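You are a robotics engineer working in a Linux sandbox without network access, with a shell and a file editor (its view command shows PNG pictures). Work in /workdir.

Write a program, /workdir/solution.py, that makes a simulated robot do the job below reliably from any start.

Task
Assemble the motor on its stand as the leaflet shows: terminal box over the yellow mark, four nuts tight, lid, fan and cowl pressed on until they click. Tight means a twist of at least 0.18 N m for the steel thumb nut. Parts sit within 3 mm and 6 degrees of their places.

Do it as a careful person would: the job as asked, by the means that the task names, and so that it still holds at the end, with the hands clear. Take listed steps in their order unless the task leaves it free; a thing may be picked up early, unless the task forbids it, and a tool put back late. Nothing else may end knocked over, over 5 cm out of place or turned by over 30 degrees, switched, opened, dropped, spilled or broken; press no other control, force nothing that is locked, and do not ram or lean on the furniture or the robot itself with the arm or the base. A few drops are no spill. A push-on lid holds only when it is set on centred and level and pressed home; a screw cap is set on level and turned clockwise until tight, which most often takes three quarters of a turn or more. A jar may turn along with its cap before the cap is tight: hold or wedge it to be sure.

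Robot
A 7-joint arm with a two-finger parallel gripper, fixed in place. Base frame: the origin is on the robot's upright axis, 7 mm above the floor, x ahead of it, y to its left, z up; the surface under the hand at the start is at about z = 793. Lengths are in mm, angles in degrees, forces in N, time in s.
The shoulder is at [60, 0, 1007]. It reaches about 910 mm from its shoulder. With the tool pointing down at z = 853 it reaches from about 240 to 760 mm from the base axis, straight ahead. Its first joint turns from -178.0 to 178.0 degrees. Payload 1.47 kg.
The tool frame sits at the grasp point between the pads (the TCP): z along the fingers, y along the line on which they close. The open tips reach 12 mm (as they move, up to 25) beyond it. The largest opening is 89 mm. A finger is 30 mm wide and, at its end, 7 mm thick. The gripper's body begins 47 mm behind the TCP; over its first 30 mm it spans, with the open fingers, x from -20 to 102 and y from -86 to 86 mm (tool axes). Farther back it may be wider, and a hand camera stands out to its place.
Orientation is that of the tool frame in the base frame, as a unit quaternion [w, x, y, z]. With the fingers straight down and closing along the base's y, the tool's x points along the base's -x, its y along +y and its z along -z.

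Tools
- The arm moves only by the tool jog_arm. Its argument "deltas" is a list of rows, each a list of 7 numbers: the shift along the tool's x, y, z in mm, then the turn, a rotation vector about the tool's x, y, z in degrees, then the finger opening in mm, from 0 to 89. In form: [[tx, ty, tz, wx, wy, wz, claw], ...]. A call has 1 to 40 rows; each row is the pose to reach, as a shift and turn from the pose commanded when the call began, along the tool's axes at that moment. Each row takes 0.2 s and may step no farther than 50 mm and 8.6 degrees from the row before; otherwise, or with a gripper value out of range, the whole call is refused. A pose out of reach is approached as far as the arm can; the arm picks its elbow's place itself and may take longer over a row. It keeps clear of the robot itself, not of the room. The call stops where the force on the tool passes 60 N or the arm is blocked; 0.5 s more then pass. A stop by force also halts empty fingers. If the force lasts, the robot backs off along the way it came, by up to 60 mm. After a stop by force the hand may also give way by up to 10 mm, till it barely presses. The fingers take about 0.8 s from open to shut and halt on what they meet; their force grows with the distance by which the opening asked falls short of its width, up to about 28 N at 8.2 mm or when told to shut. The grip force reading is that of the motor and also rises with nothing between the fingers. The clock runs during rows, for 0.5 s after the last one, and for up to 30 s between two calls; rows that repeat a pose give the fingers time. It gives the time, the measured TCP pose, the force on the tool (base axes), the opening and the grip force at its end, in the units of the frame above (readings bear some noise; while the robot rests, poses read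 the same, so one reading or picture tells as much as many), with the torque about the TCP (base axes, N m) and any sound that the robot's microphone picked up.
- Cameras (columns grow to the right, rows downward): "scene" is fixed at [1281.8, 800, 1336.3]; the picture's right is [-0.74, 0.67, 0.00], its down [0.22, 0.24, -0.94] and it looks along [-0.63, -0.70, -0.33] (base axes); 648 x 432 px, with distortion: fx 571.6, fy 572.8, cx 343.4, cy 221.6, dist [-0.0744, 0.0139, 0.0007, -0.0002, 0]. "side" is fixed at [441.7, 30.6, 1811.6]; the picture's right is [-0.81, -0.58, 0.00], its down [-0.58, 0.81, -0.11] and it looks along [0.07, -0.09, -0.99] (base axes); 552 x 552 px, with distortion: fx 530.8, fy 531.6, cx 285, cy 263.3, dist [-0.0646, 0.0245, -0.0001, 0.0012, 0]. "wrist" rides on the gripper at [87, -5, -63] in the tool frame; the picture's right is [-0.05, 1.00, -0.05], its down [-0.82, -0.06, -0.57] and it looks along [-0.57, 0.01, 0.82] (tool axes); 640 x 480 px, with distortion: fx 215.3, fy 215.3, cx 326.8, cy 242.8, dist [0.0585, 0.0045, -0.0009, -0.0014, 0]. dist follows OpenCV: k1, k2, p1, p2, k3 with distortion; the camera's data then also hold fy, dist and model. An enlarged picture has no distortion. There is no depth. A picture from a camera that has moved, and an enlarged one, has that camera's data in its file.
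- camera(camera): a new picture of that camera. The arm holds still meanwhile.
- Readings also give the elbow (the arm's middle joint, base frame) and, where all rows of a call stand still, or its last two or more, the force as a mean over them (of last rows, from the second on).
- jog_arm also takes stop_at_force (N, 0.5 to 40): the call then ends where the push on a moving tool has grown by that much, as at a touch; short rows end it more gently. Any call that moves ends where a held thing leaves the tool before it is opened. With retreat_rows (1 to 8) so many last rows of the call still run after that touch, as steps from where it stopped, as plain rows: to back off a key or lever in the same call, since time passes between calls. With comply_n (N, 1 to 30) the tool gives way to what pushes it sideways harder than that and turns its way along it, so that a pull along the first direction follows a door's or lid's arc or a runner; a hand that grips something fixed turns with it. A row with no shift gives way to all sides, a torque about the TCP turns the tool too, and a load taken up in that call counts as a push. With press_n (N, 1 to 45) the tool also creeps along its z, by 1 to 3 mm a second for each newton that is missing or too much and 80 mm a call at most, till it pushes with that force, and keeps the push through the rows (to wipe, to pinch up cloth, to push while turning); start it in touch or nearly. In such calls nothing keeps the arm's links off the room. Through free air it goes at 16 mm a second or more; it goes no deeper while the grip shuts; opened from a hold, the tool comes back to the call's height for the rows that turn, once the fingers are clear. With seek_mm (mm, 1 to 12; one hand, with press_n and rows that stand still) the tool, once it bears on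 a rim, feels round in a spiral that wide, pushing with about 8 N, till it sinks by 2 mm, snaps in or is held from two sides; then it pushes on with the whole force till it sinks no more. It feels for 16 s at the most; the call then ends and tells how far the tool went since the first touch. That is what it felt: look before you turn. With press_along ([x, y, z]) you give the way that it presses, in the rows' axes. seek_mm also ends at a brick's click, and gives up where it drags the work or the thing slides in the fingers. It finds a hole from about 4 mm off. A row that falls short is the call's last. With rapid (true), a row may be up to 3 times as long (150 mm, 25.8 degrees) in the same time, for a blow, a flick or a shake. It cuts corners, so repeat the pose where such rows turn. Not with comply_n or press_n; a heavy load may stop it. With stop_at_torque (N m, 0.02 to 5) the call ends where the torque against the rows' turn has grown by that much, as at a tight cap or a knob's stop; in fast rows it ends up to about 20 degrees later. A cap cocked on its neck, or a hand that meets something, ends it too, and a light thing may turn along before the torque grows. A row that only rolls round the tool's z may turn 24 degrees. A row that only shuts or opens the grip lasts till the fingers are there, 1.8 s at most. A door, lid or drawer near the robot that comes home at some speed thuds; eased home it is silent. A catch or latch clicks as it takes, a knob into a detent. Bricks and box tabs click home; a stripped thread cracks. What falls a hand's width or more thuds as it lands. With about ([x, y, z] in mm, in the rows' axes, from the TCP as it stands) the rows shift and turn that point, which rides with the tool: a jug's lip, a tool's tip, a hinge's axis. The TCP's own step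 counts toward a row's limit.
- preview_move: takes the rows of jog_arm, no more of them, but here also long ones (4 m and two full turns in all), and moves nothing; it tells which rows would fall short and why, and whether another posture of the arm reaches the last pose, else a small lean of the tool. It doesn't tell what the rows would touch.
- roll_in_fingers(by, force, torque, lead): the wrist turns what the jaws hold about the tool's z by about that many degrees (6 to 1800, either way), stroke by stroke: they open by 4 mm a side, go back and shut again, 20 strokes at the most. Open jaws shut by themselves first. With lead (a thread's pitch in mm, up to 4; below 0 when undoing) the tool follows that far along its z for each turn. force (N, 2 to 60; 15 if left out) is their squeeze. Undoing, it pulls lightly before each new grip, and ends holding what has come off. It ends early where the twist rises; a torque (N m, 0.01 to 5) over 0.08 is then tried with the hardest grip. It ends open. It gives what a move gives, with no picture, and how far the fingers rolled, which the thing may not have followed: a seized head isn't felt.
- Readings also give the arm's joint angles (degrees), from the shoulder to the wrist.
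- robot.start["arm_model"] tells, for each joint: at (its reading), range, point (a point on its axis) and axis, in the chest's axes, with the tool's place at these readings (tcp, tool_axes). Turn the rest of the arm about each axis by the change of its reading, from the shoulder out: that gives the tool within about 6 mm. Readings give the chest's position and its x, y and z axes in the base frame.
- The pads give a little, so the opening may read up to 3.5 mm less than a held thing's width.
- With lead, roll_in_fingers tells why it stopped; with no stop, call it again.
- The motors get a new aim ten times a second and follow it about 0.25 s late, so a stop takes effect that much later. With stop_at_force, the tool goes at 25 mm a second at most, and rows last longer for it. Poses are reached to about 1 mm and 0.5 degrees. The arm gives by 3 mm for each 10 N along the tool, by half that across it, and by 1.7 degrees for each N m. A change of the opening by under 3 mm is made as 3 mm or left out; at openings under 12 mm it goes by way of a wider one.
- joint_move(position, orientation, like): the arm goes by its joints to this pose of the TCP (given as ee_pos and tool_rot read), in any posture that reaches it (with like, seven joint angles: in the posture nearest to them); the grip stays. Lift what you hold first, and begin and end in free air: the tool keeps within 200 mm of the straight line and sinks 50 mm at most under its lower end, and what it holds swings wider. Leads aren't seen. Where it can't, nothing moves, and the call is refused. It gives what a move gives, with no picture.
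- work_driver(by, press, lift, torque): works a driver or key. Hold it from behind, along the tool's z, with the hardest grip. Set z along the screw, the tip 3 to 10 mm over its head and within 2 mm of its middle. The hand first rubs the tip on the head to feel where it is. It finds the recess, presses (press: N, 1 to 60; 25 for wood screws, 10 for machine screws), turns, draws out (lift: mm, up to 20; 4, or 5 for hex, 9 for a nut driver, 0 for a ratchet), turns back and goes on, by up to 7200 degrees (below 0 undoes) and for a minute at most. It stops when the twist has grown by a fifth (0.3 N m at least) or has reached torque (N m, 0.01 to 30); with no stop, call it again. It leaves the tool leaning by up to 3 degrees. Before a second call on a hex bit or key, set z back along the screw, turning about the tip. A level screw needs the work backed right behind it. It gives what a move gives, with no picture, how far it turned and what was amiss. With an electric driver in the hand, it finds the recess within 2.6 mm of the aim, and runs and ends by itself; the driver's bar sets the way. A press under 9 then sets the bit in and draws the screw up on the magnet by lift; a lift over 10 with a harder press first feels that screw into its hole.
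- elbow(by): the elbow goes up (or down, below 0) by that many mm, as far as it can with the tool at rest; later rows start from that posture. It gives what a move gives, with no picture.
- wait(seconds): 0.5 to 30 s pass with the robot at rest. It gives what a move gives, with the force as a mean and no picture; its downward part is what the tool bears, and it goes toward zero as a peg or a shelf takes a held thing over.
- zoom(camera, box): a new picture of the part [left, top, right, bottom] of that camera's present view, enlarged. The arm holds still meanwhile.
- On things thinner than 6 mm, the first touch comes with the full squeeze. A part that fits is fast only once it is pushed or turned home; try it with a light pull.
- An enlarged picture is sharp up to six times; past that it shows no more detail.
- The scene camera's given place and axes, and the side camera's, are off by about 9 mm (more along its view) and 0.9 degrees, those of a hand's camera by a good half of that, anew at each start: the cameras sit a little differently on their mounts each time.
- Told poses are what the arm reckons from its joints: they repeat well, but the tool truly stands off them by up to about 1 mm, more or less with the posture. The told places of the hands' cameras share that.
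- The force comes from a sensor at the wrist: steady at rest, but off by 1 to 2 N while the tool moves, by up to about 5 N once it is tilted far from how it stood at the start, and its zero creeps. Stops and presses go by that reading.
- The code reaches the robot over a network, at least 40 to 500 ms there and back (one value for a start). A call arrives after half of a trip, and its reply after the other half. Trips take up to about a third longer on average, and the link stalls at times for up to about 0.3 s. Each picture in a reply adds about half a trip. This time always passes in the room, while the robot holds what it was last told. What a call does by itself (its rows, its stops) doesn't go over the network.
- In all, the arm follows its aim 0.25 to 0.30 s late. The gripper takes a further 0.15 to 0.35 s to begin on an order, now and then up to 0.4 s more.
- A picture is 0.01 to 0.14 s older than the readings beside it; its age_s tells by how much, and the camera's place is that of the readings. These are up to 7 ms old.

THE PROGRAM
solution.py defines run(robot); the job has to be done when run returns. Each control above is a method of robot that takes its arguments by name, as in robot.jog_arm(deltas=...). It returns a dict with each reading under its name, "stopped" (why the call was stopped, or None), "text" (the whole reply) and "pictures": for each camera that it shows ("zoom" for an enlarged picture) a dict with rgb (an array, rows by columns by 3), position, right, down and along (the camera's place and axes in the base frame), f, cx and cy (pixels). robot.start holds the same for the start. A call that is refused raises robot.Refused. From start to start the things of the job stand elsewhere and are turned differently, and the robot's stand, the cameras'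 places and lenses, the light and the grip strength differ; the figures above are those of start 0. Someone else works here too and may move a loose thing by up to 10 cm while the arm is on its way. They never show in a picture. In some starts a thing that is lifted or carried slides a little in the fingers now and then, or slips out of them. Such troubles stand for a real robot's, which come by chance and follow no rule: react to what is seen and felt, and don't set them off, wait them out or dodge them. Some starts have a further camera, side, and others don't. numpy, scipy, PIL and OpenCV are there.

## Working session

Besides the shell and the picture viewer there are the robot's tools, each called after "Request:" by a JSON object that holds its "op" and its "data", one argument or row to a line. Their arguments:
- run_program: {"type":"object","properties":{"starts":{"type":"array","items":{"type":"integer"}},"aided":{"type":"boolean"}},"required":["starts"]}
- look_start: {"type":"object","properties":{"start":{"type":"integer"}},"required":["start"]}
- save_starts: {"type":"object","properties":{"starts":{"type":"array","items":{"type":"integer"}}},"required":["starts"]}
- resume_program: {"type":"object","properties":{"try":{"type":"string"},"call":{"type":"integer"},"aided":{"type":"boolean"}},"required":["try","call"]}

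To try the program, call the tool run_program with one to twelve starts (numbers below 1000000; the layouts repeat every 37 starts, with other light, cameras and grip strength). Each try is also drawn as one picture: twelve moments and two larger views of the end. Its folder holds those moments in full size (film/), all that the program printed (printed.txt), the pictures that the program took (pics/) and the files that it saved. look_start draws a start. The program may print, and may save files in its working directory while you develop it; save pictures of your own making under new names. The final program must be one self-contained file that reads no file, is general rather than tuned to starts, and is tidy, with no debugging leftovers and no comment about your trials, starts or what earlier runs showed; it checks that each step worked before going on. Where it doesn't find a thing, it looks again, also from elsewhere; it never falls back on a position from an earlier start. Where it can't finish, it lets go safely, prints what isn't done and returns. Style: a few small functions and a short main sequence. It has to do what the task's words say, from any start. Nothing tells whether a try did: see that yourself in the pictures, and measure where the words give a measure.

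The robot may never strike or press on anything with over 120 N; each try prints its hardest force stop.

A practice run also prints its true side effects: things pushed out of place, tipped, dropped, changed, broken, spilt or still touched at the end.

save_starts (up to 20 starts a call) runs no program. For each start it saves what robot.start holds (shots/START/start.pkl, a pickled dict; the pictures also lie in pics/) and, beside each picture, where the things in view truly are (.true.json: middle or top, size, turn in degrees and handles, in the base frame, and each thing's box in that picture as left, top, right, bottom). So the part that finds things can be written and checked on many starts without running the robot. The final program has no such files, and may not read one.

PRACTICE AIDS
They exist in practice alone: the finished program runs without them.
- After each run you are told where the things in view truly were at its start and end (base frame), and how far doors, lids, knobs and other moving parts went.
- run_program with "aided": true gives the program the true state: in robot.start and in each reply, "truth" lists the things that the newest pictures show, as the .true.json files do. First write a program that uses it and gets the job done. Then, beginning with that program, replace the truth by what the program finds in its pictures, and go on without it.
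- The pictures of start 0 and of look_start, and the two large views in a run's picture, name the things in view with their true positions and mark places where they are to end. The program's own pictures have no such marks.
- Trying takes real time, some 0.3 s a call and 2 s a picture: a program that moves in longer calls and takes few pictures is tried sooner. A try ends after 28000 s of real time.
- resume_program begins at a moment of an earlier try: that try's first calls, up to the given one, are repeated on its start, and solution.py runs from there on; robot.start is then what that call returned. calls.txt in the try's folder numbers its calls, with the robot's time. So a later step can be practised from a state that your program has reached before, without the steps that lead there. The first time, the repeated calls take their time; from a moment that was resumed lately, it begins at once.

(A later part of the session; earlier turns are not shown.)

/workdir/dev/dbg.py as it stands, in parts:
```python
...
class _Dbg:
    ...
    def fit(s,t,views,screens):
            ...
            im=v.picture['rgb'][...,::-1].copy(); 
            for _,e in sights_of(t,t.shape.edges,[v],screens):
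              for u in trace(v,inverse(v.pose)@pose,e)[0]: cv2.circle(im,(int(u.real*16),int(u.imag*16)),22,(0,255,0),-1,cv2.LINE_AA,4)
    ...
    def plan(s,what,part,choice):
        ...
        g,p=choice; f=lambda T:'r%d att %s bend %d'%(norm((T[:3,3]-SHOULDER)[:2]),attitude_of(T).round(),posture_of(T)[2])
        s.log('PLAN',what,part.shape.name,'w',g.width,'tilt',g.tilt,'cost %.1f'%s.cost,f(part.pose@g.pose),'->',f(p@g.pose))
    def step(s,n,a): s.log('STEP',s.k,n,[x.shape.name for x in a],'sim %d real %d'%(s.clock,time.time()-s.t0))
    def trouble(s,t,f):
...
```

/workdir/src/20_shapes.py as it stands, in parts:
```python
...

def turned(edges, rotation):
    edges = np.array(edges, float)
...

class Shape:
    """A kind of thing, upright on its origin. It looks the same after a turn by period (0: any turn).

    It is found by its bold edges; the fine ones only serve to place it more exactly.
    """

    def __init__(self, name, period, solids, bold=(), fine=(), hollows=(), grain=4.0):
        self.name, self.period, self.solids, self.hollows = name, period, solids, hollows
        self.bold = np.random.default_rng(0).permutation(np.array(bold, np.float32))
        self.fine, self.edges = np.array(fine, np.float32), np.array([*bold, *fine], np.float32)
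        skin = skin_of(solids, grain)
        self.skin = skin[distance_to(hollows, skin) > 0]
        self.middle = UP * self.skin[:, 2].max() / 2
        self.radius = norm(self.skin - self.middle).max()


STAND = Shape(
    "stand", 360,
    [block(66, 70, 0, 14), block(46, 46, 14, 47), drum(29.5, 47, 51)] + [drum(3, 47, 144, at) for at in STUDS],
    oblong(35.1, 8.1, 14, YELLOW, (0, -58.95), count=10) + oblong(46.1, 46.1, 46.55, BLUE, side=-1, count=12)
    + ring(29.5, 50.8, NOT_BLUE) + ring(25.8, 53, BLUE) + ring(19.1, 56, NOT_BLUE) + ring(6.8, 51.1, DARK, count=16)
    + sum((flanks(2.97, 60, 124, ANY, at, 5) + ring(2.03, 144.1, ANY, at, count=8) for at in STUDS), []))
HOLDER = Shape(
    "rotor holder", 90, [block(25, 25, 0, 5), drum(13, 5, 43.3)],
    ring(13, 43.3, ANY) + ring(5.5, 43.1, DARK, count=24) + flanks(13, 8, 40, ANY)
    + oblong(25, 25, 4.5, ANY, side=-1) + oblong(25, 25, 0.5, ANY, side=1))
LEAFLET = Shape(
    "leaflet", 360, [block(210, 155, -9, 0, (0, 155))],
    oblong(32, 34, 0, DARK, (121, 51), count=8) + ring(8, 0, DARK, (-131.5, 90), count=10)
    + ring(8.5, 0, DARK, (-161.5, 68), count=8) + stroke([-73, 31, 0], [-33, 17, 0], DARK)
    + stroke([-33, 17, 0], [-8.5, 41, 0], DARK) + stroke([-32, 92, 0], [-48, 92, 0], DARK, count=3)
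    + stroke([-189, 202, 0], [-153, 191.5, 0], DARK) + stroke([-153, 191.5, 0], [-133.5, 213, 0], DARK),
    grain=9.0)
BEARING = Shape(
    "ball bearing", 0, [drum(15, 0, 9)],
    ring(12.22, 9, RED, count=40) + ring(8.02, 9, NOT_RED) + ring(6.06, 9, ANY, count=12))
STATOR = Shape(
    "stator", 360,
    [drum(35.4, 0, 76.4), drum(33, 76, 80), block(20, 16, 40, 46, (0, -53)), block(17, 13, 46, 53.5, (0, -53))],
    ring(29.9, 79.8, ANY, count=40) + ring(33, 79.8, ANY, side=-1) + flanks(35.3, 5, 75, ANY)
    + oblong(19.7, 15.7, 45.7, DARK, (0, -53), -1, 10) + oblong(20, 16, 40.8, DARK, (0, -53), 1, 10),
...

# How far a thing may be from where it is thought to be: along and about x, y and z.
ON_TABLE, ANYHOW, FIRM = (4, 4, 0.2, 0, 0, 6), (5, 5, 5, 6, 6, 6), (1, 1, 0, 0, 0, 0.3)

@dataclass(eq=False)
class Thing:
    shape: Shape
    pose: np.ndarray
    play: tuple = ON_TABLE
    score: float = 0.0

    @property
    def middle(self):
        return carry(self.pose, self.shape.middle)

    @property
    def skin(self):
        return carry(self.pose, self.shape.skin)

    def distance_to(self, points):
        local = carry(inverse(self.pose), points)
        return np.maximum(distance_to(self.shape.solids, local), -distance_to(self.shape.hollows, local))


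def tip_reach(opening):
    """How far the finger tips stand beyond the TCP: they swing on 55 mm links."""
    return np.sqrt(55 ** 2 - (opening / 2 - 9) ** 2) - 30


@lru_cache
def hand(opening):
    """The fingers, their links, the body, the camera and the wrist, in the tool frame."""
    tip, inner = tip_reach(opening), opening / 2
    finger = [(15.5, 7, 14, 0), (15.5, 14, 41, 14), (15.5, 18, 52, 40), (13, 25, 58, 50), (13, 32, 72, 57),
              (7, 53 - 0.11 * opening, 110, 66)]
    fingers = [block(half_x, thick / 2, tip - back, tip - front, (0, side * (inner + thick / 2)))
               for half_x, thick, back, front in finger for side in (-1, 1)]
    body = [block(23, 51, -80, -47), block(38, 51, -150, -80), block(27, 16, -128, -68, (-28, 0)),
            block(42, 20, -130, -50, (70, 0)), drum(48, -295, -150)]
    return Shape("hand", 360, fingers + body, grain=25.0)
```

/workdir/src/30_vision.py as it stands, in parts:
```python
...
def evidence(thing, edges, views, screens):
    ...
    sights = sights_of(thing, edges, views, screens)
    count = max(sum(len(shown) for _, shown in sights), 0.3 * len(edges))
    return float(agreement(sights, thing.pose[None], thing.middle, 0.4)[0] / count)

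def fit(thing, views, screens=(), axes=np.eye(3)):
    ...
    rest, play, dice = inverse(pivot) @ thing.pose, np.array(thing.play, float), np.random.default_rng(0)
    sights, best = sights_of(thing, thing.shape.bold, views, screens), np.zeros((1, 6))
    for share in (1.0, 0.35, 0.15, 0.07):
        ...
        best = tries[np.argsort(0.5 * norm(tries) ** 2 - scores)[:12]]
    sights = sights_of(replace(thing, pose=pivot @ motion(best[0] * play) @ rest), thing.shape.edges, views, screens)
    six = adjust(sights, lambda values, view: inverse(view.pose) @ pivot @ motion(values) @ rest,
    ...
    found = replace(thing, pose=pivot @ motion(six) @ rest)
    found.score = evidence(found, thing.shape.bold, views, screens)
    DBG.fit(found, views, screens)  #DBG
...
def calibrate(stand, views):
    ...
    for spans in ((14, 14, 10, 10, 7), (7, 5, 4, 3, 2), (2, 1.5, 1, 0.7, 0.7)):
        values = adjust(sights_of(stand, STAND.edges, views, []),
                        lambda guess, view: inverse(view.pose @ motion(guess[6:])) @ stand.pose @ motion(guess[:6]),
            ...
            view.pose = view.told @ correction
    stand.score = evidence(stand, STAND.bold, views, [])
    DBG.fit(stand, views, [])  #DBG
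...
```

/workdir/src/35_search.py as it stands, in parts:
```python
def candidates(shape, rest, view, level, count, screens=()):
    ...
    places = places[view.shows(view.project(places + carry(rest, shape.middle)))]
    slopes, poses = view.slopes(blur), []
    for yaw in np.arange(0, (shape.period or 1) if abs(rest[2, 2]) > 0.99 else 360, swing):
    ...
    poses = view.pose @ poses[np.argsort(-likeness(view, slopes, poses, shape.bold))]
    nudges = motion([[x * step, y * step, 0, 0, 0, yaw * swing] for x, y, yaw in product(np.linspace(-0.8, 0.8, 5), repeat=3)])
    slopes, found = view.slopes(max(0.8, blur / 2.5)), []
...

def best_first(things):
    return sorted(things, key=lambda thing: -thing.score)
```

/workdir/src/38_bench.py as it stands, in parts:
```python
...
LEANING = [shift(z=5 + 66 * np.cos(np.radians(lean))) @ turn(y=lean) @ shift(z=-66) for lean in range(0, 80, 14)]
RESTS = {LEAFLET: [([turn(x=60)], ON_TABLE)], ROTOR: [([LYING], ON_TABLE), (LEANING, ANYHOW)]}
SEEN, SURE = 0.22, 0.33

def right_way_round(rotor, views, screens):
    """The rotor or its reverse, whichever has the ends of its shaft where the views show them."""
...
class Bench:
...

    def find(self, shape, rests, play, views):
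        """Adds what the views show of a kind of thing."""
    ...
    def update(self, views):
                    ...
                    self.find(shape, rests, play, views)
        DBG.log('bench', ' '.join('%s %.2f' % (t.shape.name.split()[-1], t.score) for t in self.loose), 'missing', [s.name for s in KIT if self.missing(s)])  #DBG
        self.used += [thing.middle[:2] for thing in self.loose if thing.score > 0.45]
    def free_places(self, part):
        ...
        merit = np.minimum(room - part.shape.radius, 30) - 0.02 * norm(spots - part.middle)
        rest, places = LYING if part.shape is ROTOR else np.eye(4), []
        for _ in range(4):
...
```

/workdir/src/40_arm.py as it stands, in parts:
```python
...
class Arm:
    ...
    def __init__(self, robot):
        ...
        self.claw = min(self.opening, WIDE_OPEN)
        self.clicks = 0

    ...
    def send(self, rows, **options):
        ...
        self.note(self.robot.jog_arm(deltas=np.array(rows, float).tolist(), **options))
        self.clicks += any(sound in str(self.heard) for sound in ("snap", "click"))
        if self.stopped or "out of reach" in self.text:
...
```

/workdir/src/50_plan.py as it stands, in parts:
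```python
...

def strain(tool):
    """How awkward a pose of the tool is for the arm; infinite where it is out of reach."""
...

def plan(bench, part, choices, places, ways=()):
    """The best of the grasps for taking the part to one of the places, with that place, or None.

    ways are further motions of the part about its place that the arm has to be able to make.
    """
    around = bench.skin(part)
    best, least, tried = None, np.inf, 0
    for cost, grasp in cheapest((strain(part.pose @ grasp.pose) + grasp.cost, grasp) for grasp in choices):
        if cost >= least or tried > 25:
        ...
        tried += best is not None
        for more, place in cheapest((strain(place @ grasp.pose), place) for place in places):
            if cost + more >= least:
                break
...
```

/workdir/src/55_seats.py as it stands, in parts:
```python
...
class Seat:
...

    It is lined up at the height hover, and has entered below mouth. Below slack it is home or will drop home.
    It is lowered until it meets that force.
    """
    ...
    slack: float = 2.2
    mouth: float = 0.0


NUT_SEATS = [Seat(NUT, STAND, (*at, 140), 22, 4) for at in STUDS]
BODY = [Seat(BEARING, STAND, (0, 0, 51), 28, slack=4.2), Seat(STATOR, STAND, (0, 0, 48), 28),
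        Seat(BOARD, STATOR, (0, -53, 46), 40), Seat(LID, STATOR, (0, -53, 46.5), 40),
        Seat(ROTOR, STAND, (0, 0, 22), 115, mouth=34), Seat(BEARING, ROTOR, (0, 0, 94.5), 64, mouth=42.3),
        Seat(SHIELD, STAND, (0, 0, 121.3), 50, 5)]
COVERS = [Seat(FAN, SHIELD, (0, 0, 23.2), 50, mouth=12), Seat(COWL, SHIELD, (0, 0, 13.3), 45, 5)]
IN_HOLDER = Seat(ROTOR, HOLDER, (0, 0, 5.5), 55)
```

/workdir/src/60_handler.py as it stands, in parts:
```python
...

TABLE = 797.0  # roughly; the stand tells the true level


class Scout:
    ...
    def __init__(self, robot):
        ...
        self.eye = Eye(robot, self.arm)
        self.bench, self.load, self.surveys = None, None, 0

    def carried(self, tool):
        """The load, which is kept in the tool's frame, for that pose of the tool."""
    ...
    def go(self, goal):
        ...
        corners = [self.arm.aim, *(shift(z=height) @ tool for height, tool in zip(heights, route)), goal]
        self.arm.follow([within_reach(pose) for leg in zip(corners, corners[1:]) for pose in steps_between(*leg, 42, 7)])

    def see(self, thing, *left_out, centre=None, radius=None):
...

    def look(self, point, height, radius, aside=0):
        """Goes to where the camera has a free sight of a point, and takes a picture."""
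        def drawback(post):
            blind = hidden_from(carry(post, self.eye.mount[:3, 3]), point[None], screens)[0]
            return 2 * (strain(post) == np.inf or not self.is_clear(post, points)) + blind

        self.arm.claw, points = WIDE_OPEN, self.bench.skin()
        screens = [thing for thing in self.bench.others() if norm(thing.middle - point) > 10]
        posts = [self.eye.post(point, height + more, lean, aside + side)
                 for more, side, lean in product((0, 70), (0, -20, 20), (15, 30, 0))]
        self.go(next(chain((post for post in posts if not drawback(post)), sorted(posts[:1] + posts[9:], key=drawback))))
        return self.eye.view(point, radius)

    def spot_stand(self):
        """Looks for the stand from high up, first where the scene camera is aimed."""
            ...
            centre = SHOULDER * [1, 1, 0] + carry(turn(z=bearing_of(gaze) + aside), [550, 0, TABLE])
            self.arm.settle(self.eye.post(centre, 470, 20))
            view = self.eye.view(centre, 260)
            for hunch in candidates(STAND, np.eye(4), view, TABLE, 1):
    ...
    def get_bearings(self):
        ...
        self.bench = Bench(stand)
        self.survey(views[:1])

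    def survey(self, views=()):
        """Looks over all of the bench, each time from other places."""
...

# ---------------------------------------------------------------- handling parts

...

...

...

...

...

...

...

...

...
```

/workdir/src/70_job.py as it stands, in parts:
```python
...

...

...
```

View /workdir/tmp/a.jpg

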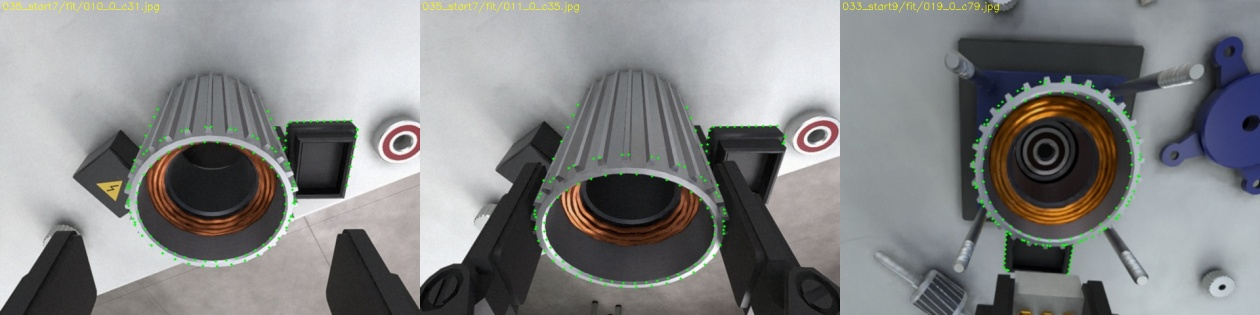

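```bash
cd /workdir && cp -r src src_v1 && cat > tmp/e.py <<'EOF'
import sys; sys.path.insert(0,'/workdir/tools')
from ed import *
S='src/20_shapes.py'
sub(S,"def turned(edges",'''def drum_from_below(radius, low, high, tone):
    return (ring(radius, low, (tone[0], -tone[1]), side=-1) + ring(radius, high, (tone[0], -tone[1]), side=1)
            + flanks(radius, low, high, tone, count=3))


def block_from_below(half_x, half_y, high):
    return oblong(half_x, half_y, 0, ANY, side=-1) + oblong(half_x, half_y, high, ANY, side=1) + [
        edge for x, y in product((-half_x, half_x), (-half_y, half_y)) for edge in stroke([x, y, 0], [x, y, high], ANY)]


def turned(edges''')
cut(S,"class Shape:","# How far a thing",'''class Shape:
    """A kind of thing, upright on its origin. It looks the same after a turn by period (0: any turn).

    It is found by its bold edges, which pictures commonly show with that clarity, and once it has tumbled also by
    those under it. The fine ones only serve to place it more exactly.
    """

    def __init__(self, name, period, clarity, solids, bold=(), fine=(), under=(), hollows=(), grain=4.0):
        self.name, self.period, self.clarity, self.solids, self.hollows = name, period, clarity, solids, hollows
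        self.bold, self.tumbled, self.fine = (np.random.default_rng(0).permutation(np.float32(edges).reshape(-1, 12))
                                              for edges in (bold, [*bold, *under], fine))
        skin = skin_of(solids, grain)
        self.skin = skin[distance_to(hollows, skin) > 0]
        self.middle = UP * self.skin[:, 2].max() / 2
        self.radius = norm(self.skin - self.middle).max()

    def resting(self, tilt):
        """The pose in which it touches level ground with that tilt, its middle over the origin."""
        pose = tilt @ shift(*-self.middle)
        return shift(z=-carry(pose, self.skin)[:, 2].min()) @ pose


STAND = Shape(
    "stand", 360, 0.6,
    [block(66, 70, 0, 14), block(46, 46, 14, 47), drum(29.5, 47, 51)] + [drum(3, 47, 144, at) for at in STUDS],
    oblong(35.1, 8.1, 14, YELLOW, (0, -58.95), count=10) + oblong(46.1, 46.1, 46.55, BLUE, side=-1, count=12)
    + ring(29.5, 50.8, NOT_BLUE) + ring(25.8, 53, BLUE) + ring(19.1, 56, NOT_BLUE) + ring(6.8, 51.1, DARK, count=16)
    + sum((flanks(2.97, 60, 124, ANY, at, 5) + ring(2.03, 144.1, ANY, at, count=8) for at in STUDS), []))
HOLDER = Shape(
    "rotor holder", 90, 0.62, [block(25, 25, 0, 5), drum(13, 5, 43.3)],
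    ring(13, 43.3, ANY) + ring(5.5, 43.1, DARK, count=24) + flanks(13, 8, 40, ANY)
    + oblong(25, 25, 4.5, ANY, side=-1) + oblong(25, 25, 0.5, ANY, side=1),
    hollows=[drum(5.5, 5, 99)])
LEAFLET = Shape(
    "leaflet", 360, 0.75, [block(210, 155, -9, 0, (0, 155))],
    oblong(32, 34, 0, DARK, (121, 51), count=8) + ring(8, 0, DARK, (-131.5, 90), count=10)
    + ring(8.5, 0, DARK, (-161.5, 68), count=8) + stroke([-73, 31, 0], [-33, 17, 0], DARK)
    + stroke([-33, 17, 0], [-8.5, 41, 0], DARK) + stroke([-32, 92, 0], [-48, 92, 0], DARK, count=3)
    + stroke([-189, 202, 0], [-153, 191.5, 0], DARK) + stroke([-153, 191.5, 0], [-133.5, 213, 0], DARK),
    grain=9.0)
BEARING = Shape(
    "ball bearing", 0, 0.75, [drum(15, 0, 9)],
    ring(12.22, 9, RED, count=40) + ring(8.02, 9, NOT_RED) + ring(6.06, 9, ANY, count=12),
    under=ring(12.22, 0, NOT_RED) + ring(8.02, 0, RED) + ring(15, 0, ANY) + ring(15, 9, ANY))
STATOR = Shape(
    "stator", 360, 0.7,
    [drum(35.4, 0, 76.4), drum(33, 76, 80), block(20, 16, 40, 46, (0, -53)), block(17, 13, 46, 53.5, (0, -53))],
    ring(29.9, 79.8, ANY, count=40) + ring(33, 79.8, ANY, side=-1) + flanks(35.3, 5, 75, ANY)
    + oblong(19.7, 15.7, 45.7, DARK, (0, -53), -1, 10) + oblong(20, 16, 40.8, DARK, (0, -53), 1, 10),
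    under=ring(33, 79.8, ANY, side=1) + ring(34, 0, ANY) + ring(29.9, 0, ANY) + flanks(35.3, 5, 75, ANY),
    hollows=[drum(29.9, 62, 99), drum(20, -9, 99)])
BOARD = Shape(
    "terminal board", 180, 0.65, [block(14, 10, 0, 17)] + [drum(1.5, 17, 21.6, (x, 0)) for x in (-8.5, 0, 8.5)],
    oblong(14.05, 10.05, 17, ANY, count=8) + oblong(14, 10, 0, ANY, side=1, count=4)
    + sum((ring(3.05, 18.6, YELLOW, (x, 0), count=14) for x in (-8.5, 0, 8.5)), []),
    under=block_from_below(14, 10, 17))
LID = Shape(
    "terminal box lid", 360, 0.7, [block(20.2, 16.2, 0, 24.5)],
    outline([(-8.05, -7.05), (8.05, -7.05), (0, 7.1)], 26.2, YELLOW, count=10)
    + oblong(20, 16, 25.4, DARK, side=-1, count=10) + oblong(20.25, 16.25, 0, DARK, side=1, count=8),
    under=block_from_below(20.2, 16.2, 25.4))
ROTOR = Shape(
    "rotor", 0, 0.52, [drum(4.8, 0, 138.5), drum(7, 38, 95), drum(16.5, 44, 88), drum(18.5, 49, 83)],
    flanks(18.55, 49, 83, DARK, count=10) + flanks(4.8, 3, 37, ANY, count=8) + flanks(4.8, 97, 135, ANY, count=8)
    + ring(18.5, 49, DARK, side=1) + ring(18.5, 83, LIGHT, side=1) + ring(16.3, 88, ANY, count=24)
    + ring(4, 138.4, ANY, count=10),
    fine=ring(4, 0.1, ANY, count=20) + ring(4, 138.4, ANY, count=20))
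SHIELD = Shape(
    "end shield", 90, 0.52,
    [drum(33, 0, 17.2), drum(31, 17, 18.8)] + [drum(9, 6.5, 12.7, (k * x, k * y)) for x, y in STUDS for k in (0.75, 1)],
    ring(5.95, 18.75, NOT_BLUE, side=1, count=16) + ring(33, 17.15, BLUE, side=-1, count=40)
    + sum((ring(3.73, 12.7, ANY, at, count=10) + ring(8.95, 12.7, BLUE, at, -1, 14)
           + ring(8.95, 6.55, BLUE, at, 1, 14) for at in STUDS), []),
    under=drum_from_below(33, 0, 17.2, BLUE)
    + sum((ring(3.73, 6.5, ANY, at, count=10) + ring(8.95, 6.55, NOT_BLUE, at, -1, 14)
           + ring(8.95, 12.7, NOT_BLUE, at, 1, 14) for at in STUDS), []))
NUT = Shape(
    "thumb nut", 0, 0.65, [drum(7, 0, 5), drum(11.7, 5, 15.3)],
    ring(3.3, 16, DARK) + ring(11.2, 15.8, ANY) + ring(11.7, 5.3, ANY, side=1, count=20),
    under=drum_from_below(11.7, 5.3, 15.3, ANY) + ring(7, 0, ANY) + ring(3.3, 0, LIGHT))
FAN = Shape(
    "cooling fan", 45, 0.55,
    [drum(29, 0, 2), drum(9, 2, 23.4), block(28.5, 0.8, 2, 10.3), block(0.8, 28.5, 2, 10.3)],
    ring(9.03, 23, ANY, side=-1) + ring(8.3, 24, ANY, side=1) + ring(29.05, 1.9, ANY)
    + flanks(9.05, 12, 22, ANY, count=3)
    + sum((turned(stroke([11, y, 10.35], [28, y, 10.35], ANY, count=3), turn(z=angle))
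           for angle in range(0, 360, 45) for y in (-0.82, 0.82)), []),
    under=ring(29.05, 0, ANY) + ring(5, 0, ANY, count=16))
COWL = Shape(
    "fan cowl", 0, 0.62, [drum(35.4, 0, 38)],
    ring(35.47, 37.9, GLOSSY, side=-1, count=48) + ring(35.4, 0, BLUE, side=1) + flanks(35.45, 3, 36, BLUE)
    + ring(28.97, 39.4, GLOSSY, side=1) + ring(23.6, 39.4, GLOSSY, side=-1) + ring(20.45, 39.4, GLOSSY, side=1)
    + ring(15.07, 39.4, GLOSSY, side=-1, count=20),
    under=drum_from_below(35.4, 0, 38, BLUE))


''')
sub(S,'''    @property
    def skin(self):''','''    @property
    def edges(self):
        return self.shape.bold if self.pose[2, 2] > 0.8 else self.shape.tumbled

    @property
    def skin(self):''')
sub(S,'Shape("hand", 360, fingers','Shape("hand", 360, 1, fingers')
V='src/30_vision.py'
sub(V,"0.3 * len(edges))\n    return float(agreement(sights, thing.pose[None], thing.middle, 0.4)[0] / count)","0.3 * min(len(edges), len(thing.shape.bold)))\n    return float(agreement(sights, thing.pose[None], thing.middle, 0.4)[0] / count / thing.shape.clarity)")
sub(V,"sights_of(thing, thing.shape.bold, views, screens), np","sights_of(thing, thing.edges, views, screens), np")
sub(V,"    sights = sights_of(replace(thing, pose=pivot @ motion(best[0] * play) @ rest), thing.shape.edges, views, screens)","    found = replace(thing, pose=pivot @ motion(best[0] * play) @ rest)\n    sights = sights_of(found, np.r_[thing.edges, thing.shape.fine], views, screens)")
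sub(V,"evidence(found, thing.shape.bold, views","evidence(found, thing.edges, views")
sub(V,"STAND.edges","STAND.bold")
sub('dev/dbg.py',"t.shape.edges","np.r_[t.edges,t.shape.fine]")
Q='src/35_search.py'
cut(Q,"    slopes, poses = view.slopes(blur), []","    nudges =",'''    slopes, poses, scores, models = view.slopes(blur), [], [], []
    for yaw in np.arange(0, (shape.period or 1) if abs(rest[2, 2]) > 0.99 else 360, swing):
        model = Thing(shape, shift(*centre) @ turn(z=yaw) @ rest)
        edges = model.edges
        if len(edges) > len(shape.bold):
            points = carry(view.pose, trace(view, camera @ model.pose, edges)[3])
            edges = edges[~hidden_from(view.pose[:3, 3], points, [model])]
        tries = np.tile(camera @ turn(z=yaw) @ rest, (len(places), 1, 1))
        tries[:, :3, 3] += places @ camera[:3, :3].T
        tries = tries[np.argsort(-likeness(view, slopes, tries, edges[:28]))[:len(tries) // 50 + 10]]
        poses.extend(view.pose @ tries)
        scores.extend(likeness(view, slopes, tries, edges))
        models += [edges] * len(tries)
    poses, left = np.reshape(poses, (-1, 4, 4)), np.argsort(scores)[::-1]
    middles = poses[:, :3, :3] @ shape.middle + poses[:, :3, 3]
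''')
cut(Q,"    nudges =","def best_first",'''    nudges = motion(np.array(list(product(np.linspace(-0.8, 0.8, 5), repeat=3))) @ np.diag([step] * 5 + [swing])[[0, 1, 5]])
    slopes, found = view.slopes(max(0.8, blur / 2.5)), []
    while len(left) and len(found) < 3 * count:
        pose, middle = poses[left[0]], middles[left[0]]
        alike = norm(middles[left] - middle) < 2.5 * step
        if not view.hides(middle[None], screens)[0] and (shape is not NUT or view.redness_at(middle + 7) < 0.15):
            tries = about(middle, nudges) @ pose
            scores = likeness(view, slopes, camera @ tries, models[left[0]])
            found.append(Thing(shape, tries[scores.argmax()], score=scores.max() / shape.clarity))
            alike &= norm(poses[left, :3, :2] - pose[:3, :2]).max(axis=1) < 0.4
        left = left[~alike]
    return best_first(found)[:count]


''')
B='src/38_bench.py'
cut(B,"RESTS = {","def right_way",'''RESTS = {LEAFLET: turn(x=60), ROTOR: LYING}
TUMBLES = {NUT: [(47, 0), (90, 0), (180, 0)], BEARING: [(90, 0)], BOARD: [(90, 0), (0, 90), (155, 0)],
           LID: [(90, 0), (0, 90), (180, 0)], FAN: [(147, 0), (180, 0)], COWL: [(90, 0), (180, 0)],
           SHIELD: [(180, 0)], STATOR: [(0, 90), (0, -90), (-90, 0)]}
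HINTED, SEEN, SURE, CLEAR = 0.35, 0.45, 0.62, 0.8


def rests_of(shape):
    """The ways in which a shape may lie, the usual one first."""
    others = LEANING if shape is ROTOR else [shape.resting(turn(*tilt)) for tilt in TUMBLES.get(shape, ())]
    return [RESTS.get(shape, np.eye(4)), *others]


''')
cut(B,"    def find(self","        DBG.log('bench'",'''    def hunches(self, shape, rests, views, heights=(0,)):
        """Poses worth a closer look for a missing thing: the best few for each way that it may lie."""
        found = []
        for rest, height in product(rests, heights):
            hunches = best_first(hunch for view in views for hunch in candidates(
                shape, rest, view, self.level + height, KIT[shape] + 2, self.others()))
            count = 2 * self.missing(shape) + len(views) // 3 * self.missing(shape)
            found += [hunch for hunch in hunches if hunch.score > HINTED and self.has_room(hunch)][:count]
        return found

    def find(self, shape, rests, views, heights=(0,)):
        """Adds what the views show of a kind of thing."""
        play = ON_TABLE if len(rests) * len(heights) == 1 else ANYHOW
        hunches = self.hunches(shape, rests, views, heights) if self.missing(shape) else []
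        DBG.found = []  #DBG
        for thing in best_first(fit(replace(hunch, play=play), views, self.others()) for hunch in hunches):
            DBG.found.append(thing)  #DBG
            if self.missing(shape) and thing.score > SURE and self.has_room(thing):
                self.loose.append(thing)

    def update(self, views, wanted):
        """Follows the things on the table that the views show, forgets those that are gone, and seeks the wanted."""
        for thing in list(self.loose):
            shown = sum(len(edges) for _, edges in sights_of(thing, thing.edges, views, self.others(thing)))
            if thing.shape in GRASPS and thing.play == ON_TABLE and shown > 0.35 * len(thing.shape.bold):
                found = fit(thing, views, self.others(thing))
                thing.pose, thing.score = found.pose, found.score
                if thing.score < SEEN:
                    self.loose.remove(thing)
        for shape in KIT:
            self.find(shape, rests_of(shape)[:1], views)
        for shape in wanted:
            self.find(shape, rests_of(shape)[1:], views)
''')
sub(B,"rest, places = LYING if part.shape is ROTOR else np.eye(4), []","rest, places = rests_of(part.shape)[0], []")
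P='src/50_plan.py'
cut(P,"@dataclass","def strain",'''@dataclass
class Grasp:
    """The tool's pose in the frame of a part, the part's width between the fingers, and whether it suits a seat."""
    pose: np.ndarray
    width: float
    tilt: float
    cost: float
    seats: bool = False

    def tips(self, shape):
        """How the part may be tilted when it is let go on the table, each with its cost."""
        angles = {max(0, abs(self.tilt) - lean) for lean in range(17, 80, 8)} if shape in BELTS else {0}
        return [(angle / 3, shape.resting(turn(*self.pose[:3, 1] * angle * np.sign(self.tilt)))) for angle in angles]


def grasps(width, level, floor, yaws, tilts=STEEP + SLANTED, offsets=(0,), depth=0.0, cost=0.0):
    """Grasps with the finger tips at that level of the part's axis, or depth beyond, and no corner below floor."""
    found = []
    for yaw, tilt, offset in product(yaws, tilts, offsets):
        corner = np.sign(tilt) * max(0, 15 - (level - floor) / (abs(np.sin(np.radians(tilt))) + 1e-6))
        pose = turn(z=yaw) @ shift(offset, 0, level) @ turn(y=tilt) @ DOWN @ shift(-corner, 0, depth - tip_reach(width))
        found.append(Grasp(pose, width, tilt, cost + abs(offset) / 20, tilt in STEEP and not cost))
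    return found


@lru_cache
def grasps_all_round(shape):
    """Grasps for a part that lies on another face."""
    return [Grasp(turn(z=yaw) @ shift(z=level) @ turn(y=tilt) @ DOWN @ shift(aside, 0, 4 - tip_reach(width)),
                  width, tilt, 1 + abs(aside) / 5)
            for width, level, yaws in BELTS.get(shape, ())
            for yaw, tilt, aside in product(yaws, range(-180, 180, 8), (-10, 0, 10))]


ACROSS = [sign * tilt for sign in (1, -1) for tilt in (30, 45, 55, 65, 75, 85)]
GRASPS = {
    BEARING: grasps(30, 3.2, 1.3, ROUND),
    # The stator swings between the finger tips unless they close in line with its terminal box.
    STATOR: grasps(70.8, 57, 56, (0, 180)) + sum((grasps(70.8, 62, 56, [yaw], cost=1 + abs(wrap(yaw, 180)) / 10)
                                                  for yaw in ROUND), []),
    BOARD: grasps(28, 8, 2, (90, 270), offsets=(0, 4, -4)) + grasps(20, 8, 2, (0, 180)),
    LID: grasps(40.3, 11, 2, (90, 270), offsets=(0, 6, -6)) + grasps(32.3, 11, 2, (0, 180)),
    ROTOR: grasps(9.6, 108, 0, ROUND, STEEP) + grasps(37, 66, 0, ROUND, ACROSS, depth=8)
    + grasps(9.6, 114, 0, ROUND, ACROSS, depth=7, cost=12),
    SHIELD: grasps(66, 8, 2, SQUARE),
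    NUT: grasps(23.7, 8.5, 2, ROUND, SLANTED) + grasps(23.7, 8.5, 7.5, ROUND, STEEP),
    FAN: grasps(18, 13, 11.5, ROUND),
    COWL: grasps(70.8, 20, 3, ROUND),
}
BELTS = {  # width, level and yaws at which a tumbled part can be gripped
    BEARING: [(30, 4.5, ROUND)], BOARD: [(28, 8.5, (90, 270)), (20, 8.5, (0, 180))],
    LID: [(40.3, 12, (90, 270)), (32.3, 12, (0, 180))], SHIELD: [(66, 5, SQUARE), (66, 9, SQUARE)],
    NUT: [(23.7, 7, ROUND), (23.7, 10, ROUND)], FAN: [(58, 2, ROUND)], COWL: [(70.8, 12, ROUND), (70.8, 22, ROUND)],
}


''')
sub(P,"def plan(bench, part, choices, places, ways=()):","def plan(bench, part, choices, places, ways=(), tipped=False):")
sub(P,"has to be able to make.\n","has to be able to make. A part that cannot\n    be righted in one go may be left tipped.\n")
sub(P,"        for more, place in cheapest((strain(place @ grasp.pose), place) for place in places):\n",
"""        tips = grasp.tips(part.shape) if tipped else [(0, np.eye(4))]
        for more, place in cheapest((extra + strain(place @ tip @ grasp.pose), place @ tip)
                                    for (extra, tip), place in product(tips, places) if cost + extra < least):
""")
sub(P,"    for cost, grasp in cheapest((strain(part.pose @ grasp.pose) + grasp.cost, grasp) for grasp in choices):",
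"    for cost, grasp in cheapest((strain(part.pose @ grasp.pose) + grasp.cost + tipped * abs(grasp.tilt) / 3, grasp)\n                                for grasp in choices):")
sub(P,"""        angles = {max(0, abs(self.tilt) - lean) for lean in range(17, 80, 8)} if shape in BELTS else {0}
        return [(angle / 3, shape""","""        angles = {max(0, abs(self.tilt) - lean) for lean in range(17, 80, 8)}
        return [(angle / 2, shape""")
H='src/60_handler.py'
cut(H,"    def look(self","    def spot_stand",'''    def look(self, point, height, radius, aside=0):
        """Goes to where the camera has a free sight of a point, and takes a picture."""
        self.arm.claw, points = WIDE_OPEN, self.bench.skin()
        screens = [thing for thing in self.bench.others() if thing.distance_to(point) > 2]
        usual = np.clip((norm((point - SHOULDER)[:2]) - 440) / 6, -20, 15)
        posts = [self.eye.post(point, height + more, usual + lean, aside + side)
                 for more, side, lean in product((0, 70), (0, -20, 20), (0, 15, -15))]
        posts.sort(key=lambda post: hidden_from(carry(post, self.eye.mount[:3, 3]), point[None], screens)[0])
        self.go(next((post for post in posts if strain(post) < np.inf and self.is_clear(post, points)),
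                     self.eye.post(point, height + 150, usual)))
        return self.eye.view(point, radius)

''')
sub(H,"        self.survey(views[:1])","        self.survey(KIT, views[:1])")
cut(H,"    def survey(self","# ---------------------------------------------------------------- handling",'''    def survey(self, wanted, views=()):
        """Looks over all of the bench, each time from other places."""
        stand = self.bench.motor[0].pose[:3, 3]
        frame = shift(*stand) @ turn(z=bearing_of(stand) + (0, 20, -20)[self.surveys % 3])
        aside, spread = (0, 18, -18)[self.surveys % 3], 1 + 0.2 * (self.surveys % 2)
        self.surveys += 1
        self.arm.rise(max(1, self.bench.level + 300 - self.arm.aim[2, 3]))
        spots = ((0, 0), (-220, 0), (-220, -250), (0, -250), (200, -250), (200, 0), (200, 250), (0, 250), (-220, 250))
        views = [*views] + [self.look(carry(frame, [x, y * spread, 0]), 420, 160, aside) for x, y in spots]
        self.bench.update(views, wanted)

    def search(self, shape, seats):
        """Seeks a missing thing on its seats, on the bench and on the motor, pausing after each attempt."""
        for seat in seats:
            yield self.inspect(Thing(shape, seat, ANYHOW))
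        yield self.survey([shape])
        views = [self.look(self.bench.motor[0].middle, 280, 105, aside) for aside in (-25, 25)]
        yield self.bench.find(shape, rests_of(shape), views, LEDGES)
        yield self.survey([shape])

    def locate(self, shape, *seats):
        """A loose thing of that shape, freshly seen: one that was handled before, or else the one with most room."""
        def merit(thing):
            room = min(other.distance_to(thing.middle) for other in self.bench.others(thing))
            return min(room, 40) + 60 * thing.score + 200 * (thing.play != ON_TABLE or thing.score < SURE)

        search = self.search(shape, seats)
        for attempt in range(12):
            known = [thing for thing in self.bench.loose if thing.shape is shape]
            if self.bench.missing(shape) and (not known or attempt < 3):
                next(search, None)
            elif found := self.revisit(max(known, key=merit), doubt=attempt > 0):
                return found
        raise Trouble(f"no {shape.name} is to be seen")

    def revisit(self, thing, doubt):
        """Looks at a thing and what is round it. Gives the thing if it is still there."""
        if thing.play == ON_TABLE:
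            self.bench.update([self.look(thing.middle, 300, 140)], [thing.shape])
            if thing not in self.bench.loose:
                return None
            if thing.score > CLEAR and thing.pose[2, 2] > 0.99 and not doubt:
                return thing
        return self.inspect(thing)

    def inspect(self, thing):
        """Makes out from two sides how a thing lies or sits. Gives it, or forgets it if it is not there."""
        shape, bench = thing.shape, self.bench
        views = [self.look(thing.middle, 240, shape.radius + 28, aside) for aside in (-20, 20)]
        bench.loose = [other for other in bench.loose if other is not thing]
        screens, raised = bench.others(), thing.skin[:, 2].min() > bench.level + 30
        hunches = [replace(thing, pose=shift(z=height) @ thing.pose) for height in range(0, 1 + 48 * raised, 8)]
        hunches += [] if raised else bench.hunches(shape, rests_of(shape), views)
        DBG.quiet = 1  #DBG
        fits = best_first(fit(replace(hunch, play=ANYHOW), views, screens) for hunch in hunches)
        DBG.quiet = 0; DBG.log('hunches', ' '.join('%.0f:%.2f' % (angle_between(t.pose[:3, 2], UP), t.score) for t in fits)); DBG.keep(thing, views, bench)  #DBG
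        found = fit(right_way_round(fits[0], views, screens) if shape is ROTOR else fits[0], views, screens)
        bench.loose += [found] * (found.score > SURE)
        return found if found.score > SURE else None


''')
sub(H,"TABLE = 797.0  # roughly; the stand tells the true level\n","TABLE = 797.0  # roughly; the stand tells the true level\nLEDGES = (7, 14, 47, 140)  # heights on and against the motor where a dropped part may come to rest\n")
cut(H,"    def reach_for","    def take(",'''    def reach_for(self, part, grasp):
        """Brings the open fingers over a part, with a last look at it. Gives the tool's pose for the grasp."""
        self.arm.claw, back = grasp.width and grasp.width + 2 * GAP, shift(z=-48)
        self.go(within_reach(part.pose @ grasp.pose @ back))
        seen = self.see(replace(part, play=ON_TABLE), part)
        if seen.score < SEEN or norm(seen.middle - part.middle) > 6:
            raise Trouble(f"the {part.shape.name} has been moved")
        part.pose = seen.pose
        self.arm.move(within_reach(part.pose @ grasp.pose @ back))
        return part.pose @ grasp.pose

''')
sub(H,"""    def take(self, part, grasp):
""","""    def take(self, part, grasp):
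        part.score = 0.0
""")
sub(H,"        self.arm.rise(22, 8)\n","""        if self.arm.feel(within_reach(shift(z=22) @ self.arm.aim), 16):
            raise Trouble(f"the {part.shape.name} is stuck")
""")
sub(H,"carry(thing.pose, thing.shape.bold[:, :3])","carry(thing.pose, thing.edges[:, :3])")
cut(H,"    def release(self",None,'''    def release(self, place, play):
        """Lets the load go, expecting it to end in that place, and draws the fingers back."""
        part, self.load = Thing(self.load.shape, place, play), None
        self.bench.loose.append(part)
        self.draw_back()
        return part

    def draw_back(self):
        if self.arm.claw < self.arm.opening - 2:
            self.arm.grip(self.arm.opening + 2 * GAP)
        self.arm.move(within_reach(self.arm.aim @ shift(z=-55)), 15)

    def set_down(self, place):
        self.go(within_reach(self.tool_for(place, 35)))
        self.arm.feel(self.tool_for(place, -3), 2.5 + abs(self.arm.force[2]))
        self.release(place, ANYHOW)

    def move_aside(self, part):
        """Sets a part where it can be gripped better, turning it upright, or else moves what hems it in."""
        for thing in sorted(self.bench.loose, key=lambda other: other.distance_to(part.skin).min() - 99 * (other is part)):
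            if thing.shape in GRASPS and thing.distance_to(part.skin).min() < 70:
                tipped = thing.shape in BELTS and thing.pose[2, 2] < 0.97
                choices = GRASPS[thing.shape] + (grasps_all_round(thing.shape) if tipped else [])
                choice = plan(self.bench, thing, choices, self.bench.free_places(thing), tipped=tipped)
                DBG.plan('aside', thing, choice)  #DBG
                if choice:
                    self.pick_up(thing, choice[0])
                    return self.set_down(choice[1])
        raise Trouble(f"the {part.shape.name} cannot be gripped")

    def put_load_away(self):
        points, places = self.bench.skin(), self.bench.free_places(self.carried(self.arm.pose)[0])
        tools = [self.tool_for(place) for place in places]
        choices = cheapest((strain(tool) + crowding(tool, self.width + 2 * GAP, points, self.bench.level - 2), place)
                           for tool, place in zip(tools, places))
        if choices and not self.arm.feel(within_reach(shift(z=30) @ self.arm.aim), 14):
            self.set_down(choices[0][1])
        else:
            self.arm.feel(shift(z=self.bench.level - self.carried(self.arm.aim)[0].skin[:, 2].min()) @ self.arm.aim, 3)

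    def recover(self):
        """After a mishap: puts down what is still in the fingers, and gets clear."""
        with suppress(*self.mishaps):
            if self.holds():
                self.put_load_away()
        try:
            for part in self.carried(self.arm.pose):
                fallen = shift(*part.middle[:2], self.bench.level) @ rests_of(part.shape)[0]
                return self.release(part.pose, ANYHOW) if self.holds() else self.release(fallen, ON_TABLE)
            self.draw_back()
        except self.mishaps:
            with suppress(*self.mishaps):
                self.arm.settle(self.home)
''')
sub(H,"        self.bench, self.load, self.surveys = None, None, 0\n","        self.bench, self.load, self.surveys = None, None, 0\n        self.home, self.mishaps = self.arm.pose, (Trouble, robot.Refused)\n")
sub(H,"            self.arm.settle(self.eye.post(centre, 470, 20))\n","            self.home = self.eye.post(centre, 470, 20)\n            self.arm.settle(self.home)\n")
sub(H,"for pose in steps_between(*leg, 42, 7)])","\n                         for pose in steps_between(*leg, 26 if self.load else 42, 7)])")
sub(H,"zip(corners, corners[1:]) \n","zip(corners, corners[1:])\n")
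T='src/55_seats.py'
sub(T,"Seat(ROTOR, STAND, (0, 0, 22), 115, mouth=34)","Seat(ROTOR, STAND, (0, 0, 22), 115, 10)")
sub(T,"""    It is lined up at the height hover, and has entered below mouth. Below slack it is home or will drop home.
    It is lowered until it meets that force.""","""    It is lined up at the height hover and lowered until it meets that force. Below the height slack it is home or
    will drop home; below the height mouth it has entered a press fit.""")
J='src/70_job.py'
sub(J,"""          COWL: grasps(0, 42, 42, ROUND, STEEP)}""","""          COWL: grasps(0, 42, 42, ROUND, STEEP), BEARING: grasps(4.5, 11, 11, ROUND, STEEP)}""")
sub(J,"    def sits(self, part, seat):\n        miss = inverse(self.pose_of(seat)) @ part.pose\n",'''    def sits(self, part, seat, proud=0.0):
        """Whether a part is on its seat, or no more than that height proud of it."""
        miss = inverse(self.pose_of(seat)) @ part.pose
        miss[2, 3] -= np.clip(miss[2, 3], 0, proud)
''')
sub(J,"abs(yaw) < 3.5","abs(yaw) < 3")
sub(J,"if grasp.tilt in STEEP or seat is IN_HOLDER]","if grasp.seats or seat is IN_HOLDER]")
sub(J,"[grasp for grasp in GRASPS[NUT] if grasp.tilt in STEEP]","[grasp for grasp in GRASPS[NUT] if grasp.seats]")
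sub(J,"            part = self.locate(part.shape, self.bench.loose[-1].middle)","            part = self.find(seat)")
sub(J,"    def plan_for(self",'''    def find(self, seat):
        """The part for a seat."""
        seats = [IN_HOLDER] * (seat.shape is ROTOR and not self.bench.missing(HOLDER)) + [seat] * (seat is not IN_HOLDER)
        return self.locate(seat.shape, *map(self.pose_of, seats))

    def plan_for(self''')
sub(J,"(1, 1, 0, 0, 0, 2)","(1, 1, 0, 0, 0, 3)")
cut(J,"            if seat.slack < gap() < seat.mouth:","    def room_to_turn",'''            if not self.holds():
                break
            if seat.slack < gap() < seat.mouth:
                self.arm.press(-UP, 14, lambda: gap() < seat.mouth - 10)
            if gap() < max(seat.slack, seat.mouth):
                return shift(z=gap() * (gap() > seat.slack)) @ place
        raise Trouble(f"the {seat.shape.name} does not go onto its seat")

    def put_on(self, part, seat):
        """Puts a loose part on its seat unless it is there already."""
        if self.sits(part, seat, seat.mouth):
            return part
        return self.confirm(self.release(self.insert(seat, self.fetch(part, seat)), SEATED), seat, seat.mouth)

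    def confirm(self, part, seat, proud=0.0):
        """Makes sure by sight that a part is on its seat."""
        seen = self.see(replace(part, play=SEATED), part)
        if self.sits(seen, seat, proud) and seen.score > SURE and part.shape is not STATOR:
            return part
        part = self.inspect(part)
        if not part or not self.sits(part, seat, proud):
            raise Trouble(f"the {seat.shape.name} is not on its seat")
        return part

    def stand_rotor_up(self, rotor):
        if self.bench.missing(HOLDER):
            self.move_aside(rotor)
            self.survey([])
            raise Trouble("the rotor holder was not to be seen")
        self.put_on(rotor, IN_HOLDER)

    def clear_stand(self):
        """A rotor that leans on something might topple or be in the way, so it goes into its holder early."""
        if any(abs(rotor.pose[2, 2]) > 0.15 for rotor in self.bench.all_of(ROTOR)):
            self.stand_rotor_up(self.find(IN_HOLDER))

    def install(self, seat):
        part = self.put_on(self.find(seat), seat)
        if seat.clicks or seat.mouth:
            self.press_home(part, seat)
            part = self.confirm(part, seat)
        self.bench.loose.remove(part)
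        self.bench.motor.append(part)
        self.arm.clicked = False

    def press_home(self, part, seat):
        """Presses on a part with the finger tips, slanting inward so that the motor does not tip."""
        def is_home():
            return self.arm.clicked if seat.clicks else self.arm.pose[2, 3] < (home @ choice[0].pose)[2, 3] - 1.5

        home = shift(z=self.pose_of(seat)[2, 3] - part.pose[2, 3]) @ part.pose
        choice = plan(self.bench, part, THUMBS[part.shape], [home])
        if not choice:
            raise Trouble(f"the {part.shape.name} is out of reach")
        self.arm.feel(shift(z=home[2, 3] - part.pose[2, 3] - 8) @ self.reach_for(part, choice[0]), 4)
        overhang = (self.bench.motor[0].middle - part.middle) * [1, 1, 0]
        self.arm.press(overhang / 230 - UP, 52, is_home)
        self.draw_back()
        part.pose = home
        if seat.clicks and not self.arm.clicked:
            raise Trouble(f"the {part.shape.name} does not click")

''')
cut(J,"        stud = self.pose_of(seat)[:3, 3]\n","        stud = self.carried(self.arm.aim)",'''        stud = self.pose_of(seat)[:3, 3]
        if any(norm((nut.middle - stud)[:2]) < 9 for nut in self.bench.motor):
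            return
        nut = self.find(seat)
        if self.sits(nut, seat):
            self.take(nut, self.grasp_to_turn(nut))
            place = nut.pose
        else:
            place = self.fetch(nut, seat)
            place = self.insert(seat, place @ turn(z=self.room_to_turn(self.tool_for(place, seat.hover), stud, 1) - 8))
''')
cut(J,"        choice = plan(self.bench, nut,","    def persist(",'''        if self.arm.feel(self.reach_for(nut, self.grasp_to_turn(nut)), 7):
            raise Trouble("something is in the way of a nut")
        self.take_hold()
        angle, twists = 0, [0.0, 0.0, 0.05]
        while twists[-1] < goal and sorted(twists)[-3] < FIRMLY_TIGHT:
            step = 20 if max(twists[-2:]) < 0.045 else 6
            self.screw(nut.middle, step)
            angle += step
            twists.append(self.arm.torque[2] - self.idle_twist)
            if angle > 2600:
                raise Trouble("a nut does not get tight")
        DBG.log('twists', angle, np.array(twists[3:][-12:]), self.arm.force)  #DBG
        self.draw_back()
        return angle

    def tighten_nuts(self):
        """Goes round the nuts crosswise, first to snug them, then until none of them gives any more."""
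        nuts = self.bench.all_of(NUT)
        for nut, goal in zip(2 * nuts, 4 * [SNUG] + 4 * [TIGHT]):
            self.tighten(nut, goal)
        for _ in range(3):
            if max(self.tighten(nut, TIGHT) for nut in nuts) <= 30:
                break

''')
sub(J,"    def take_hold(self):",'''    def grasp_to_turn(self, nut):
        choice = plan(self.bench, nut, [grasp for grasp in GRASPS[NUT] if grasp.seats], [nut.pose], STROKES)
        if not choice:
            raise Trouble("a nut is out of reach")
        return choice[0]

    def take_hold(self):''')
sub(J,"SNUG, TIGHT, PITCH = 0.11, 0.26, 1.0","SNUG, FIRMLY_TIGHT, TIGHT = 0.11, 0.215, 0.26  # N m; the task's 0.18 with a margin for the sensor's noise\nPITCH = 1.0")
sub(J,"range(5, -1, -1)","range(7, -1, -1)")
sub(J,"except (Trouble, self.robot.Refused) as trouble:\n                DBG.trouble(trouble, self)  #DBG","except self.mishaps:\n                DBG.trouble(sys.exc_info()[1], self)  #DBG")
sub(J,"except (Trouble, robot.Refused) as","except fitter.mishaps as")
sub(J,"    fitter.arm.rise(80)\n","    with suppress(*fitter.mishaps):\n        fitter.arm.rise(80)\n")
sub(T,"    mouth: float = 0.0\n","    mouth: float = 0.0\n    clicks: bool = False\n")
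sub(T,"Seat(LID, STATOR, (0, -53, 46.5), 40)","Seat(LID, STATOR, (0, -53, 46.5), 40, clicks=True)")
sub(T,"50, mouth=12), Seat(COWL, SHIELD, (0, 0, 13.3), 45, 5)]","50, mouth=12, clicks=True),\n          Seat(COWL, SHIELD, (0, 0, 13.3), 45, 5, clicks=True)]")
sub('src/40_arm.py',"self.clicks = 0","self.clicked = False")
sub('src/40_arm.py',"self.clicks += any","self.clicked |= any")
sub('dev/dbg.py',"    def step(s,n,a)","""    def keep(s,thing,views,bench):
        if s.on and s.out=='.':
            T=lambda L:[(t.shape.name,t.pose,t.play,t.score) for t in L]
            pickle.dump(dict(thing=T([thing]),motor=T(bench.motor),loose=T(bench.loose),used=bench.used,views=[(v.picture,inverse(v.told)@v.pose,v.carrier.pose) for v in views]),open('insp_c%d.pkl'%s.calls,'wb'))
    def step(s,n,a)""")
sub('dev/dbg.py',"'->',f(p@g.pose))","'->',f(p@g.pose),'tip %d'%angle_between(p[:3,2],UP))")
sub('tools/det2.py',"""        for rests,play in RESTS.get(sh,[([np.eye(4)],ON_TABLE)]):
            if b.missing(sh): b.find(sh,rests,play,d['SV'])""","""        for rests in (rests_of(sh)[:1],rests_of(sh)[1:]):
            if b.missing(sh): b.find(sh,rests,d['SV'])""")
sub('tools/det2.py',"out+='%s %.2f/%.2f e%.0f%s| '%(sh.name.split()[-1][:4],min([t.score for t in mine] or [0]),fp,","out+='%s %d/%d e%.0f%s|'%(sh.name.split()[-1][:3],100*min([t.score for t in mine] or [0]),100*fp,")
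EOF
python3 tmp/e.py && tools/build.sh && time python3 tools/det2.py 3 8 14 16 17 21 25 29 31 35
```

```text
 3 lea 116/0 e22|sta 88/43 e1|shi 102/0 e1|cow 108/25 e1|bea 103/0 e2|lid 93/0 e1|boa 98/0 e0|fan 100/36 e2|hol 110/0 e-1|rot 99/17 e0|nut 91/60 e1|68s
 8 lea 113/0 e23|sta 106/32 e1|shi 103/0 e0|cow 110/0 e1|bea 105/0 e1|lid 106/0 e1|boa 114/0 e1|fan 102/49 e1|hol 113/0 e-1|rot 94/32 e1|nut 87/67 e1|68s
14 lea 115/0 e22|sta 101/0 e1|shi 104/0 e0|cow 112/0 e0|bea 104/0 e1|lid 99/0 e0|boa 109/0 e1|fan 102/0 e1|hol 99/0 e-1|rot 98/0 e1|nut 103/53 e1|64s
16 lea 109/0 e23|sta 88/38 e2|shi 82/34 e3|cow 86/0 e2|bea 95/0 e3|lid 100/0 e3|boa 108/0 e2|fan 104/42 e2|hol 109/0 e-1|rot 97/30 e2|nut 90/83 e232|60s
17 lea 110/0 e-1|sta 109/39 e0|shi 109/43 e0|cow 113/0 e0|bea 102/0 e1|lid 106/0 e0|boa 113/0 e1|fan 105/49 e1|hol 113/16 e-1|rot 90/24 e1|nut 103/81 e1|58s
21 lea 113/0 e22|sta 100/0 e1|shi 119/45 e0|cow 115/0 e1|bea 108/0 e0|lid 104/0 e1|boa 118/0 e0|fan 118/33 e0|hol 119/0 e-1|rot 105/25 e0|nut 120/81 e1|64s
25 lea 114/0 e22|sta 103/25 e0|shi 107/42 e0|cow 109/0 e0|bea 104/0 e1|lid 107/22 e1|boa 111/0 e0|fan 106/0 e0|hol 107/0 e-1|rot 103/54 e0|nut 98/59 e1|63s
29 lea 117/0 e23|sta 99/0 e0|shi 104/35 e1|cow 103/29 e1|bea 99/0 e1|lid 79/0 e2|boa 108/0 e1|fan 98/0 e1|hol 117/0 e-1|rot 91/49 e1|nut 109/83 e2|97s
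31 lea 113/0 e23|sta 102/0 e1|shi 100/47 e1|cow 112/0 e1|bea 107/37 e3|lid 91/0 e2|boa 112/0 e2|fan 108/46 e1|hol 0/0 e0 MISS|rot 84/56 e1|nut 109/67 e3|100s
35 lea 117/60 e23|sta 102/0 e1|shi 103/0 e1|cow 109/34 e0|bea 100/0 e1|lid 108/0 e1|boa 102/0 e1|fan 103/37 e0|hol 109/30 e-1|rot 104/0 e1|nut 85/73 e2|64s
real	5m59.260s
user	11m1.760s
sys	0m41.143s
```

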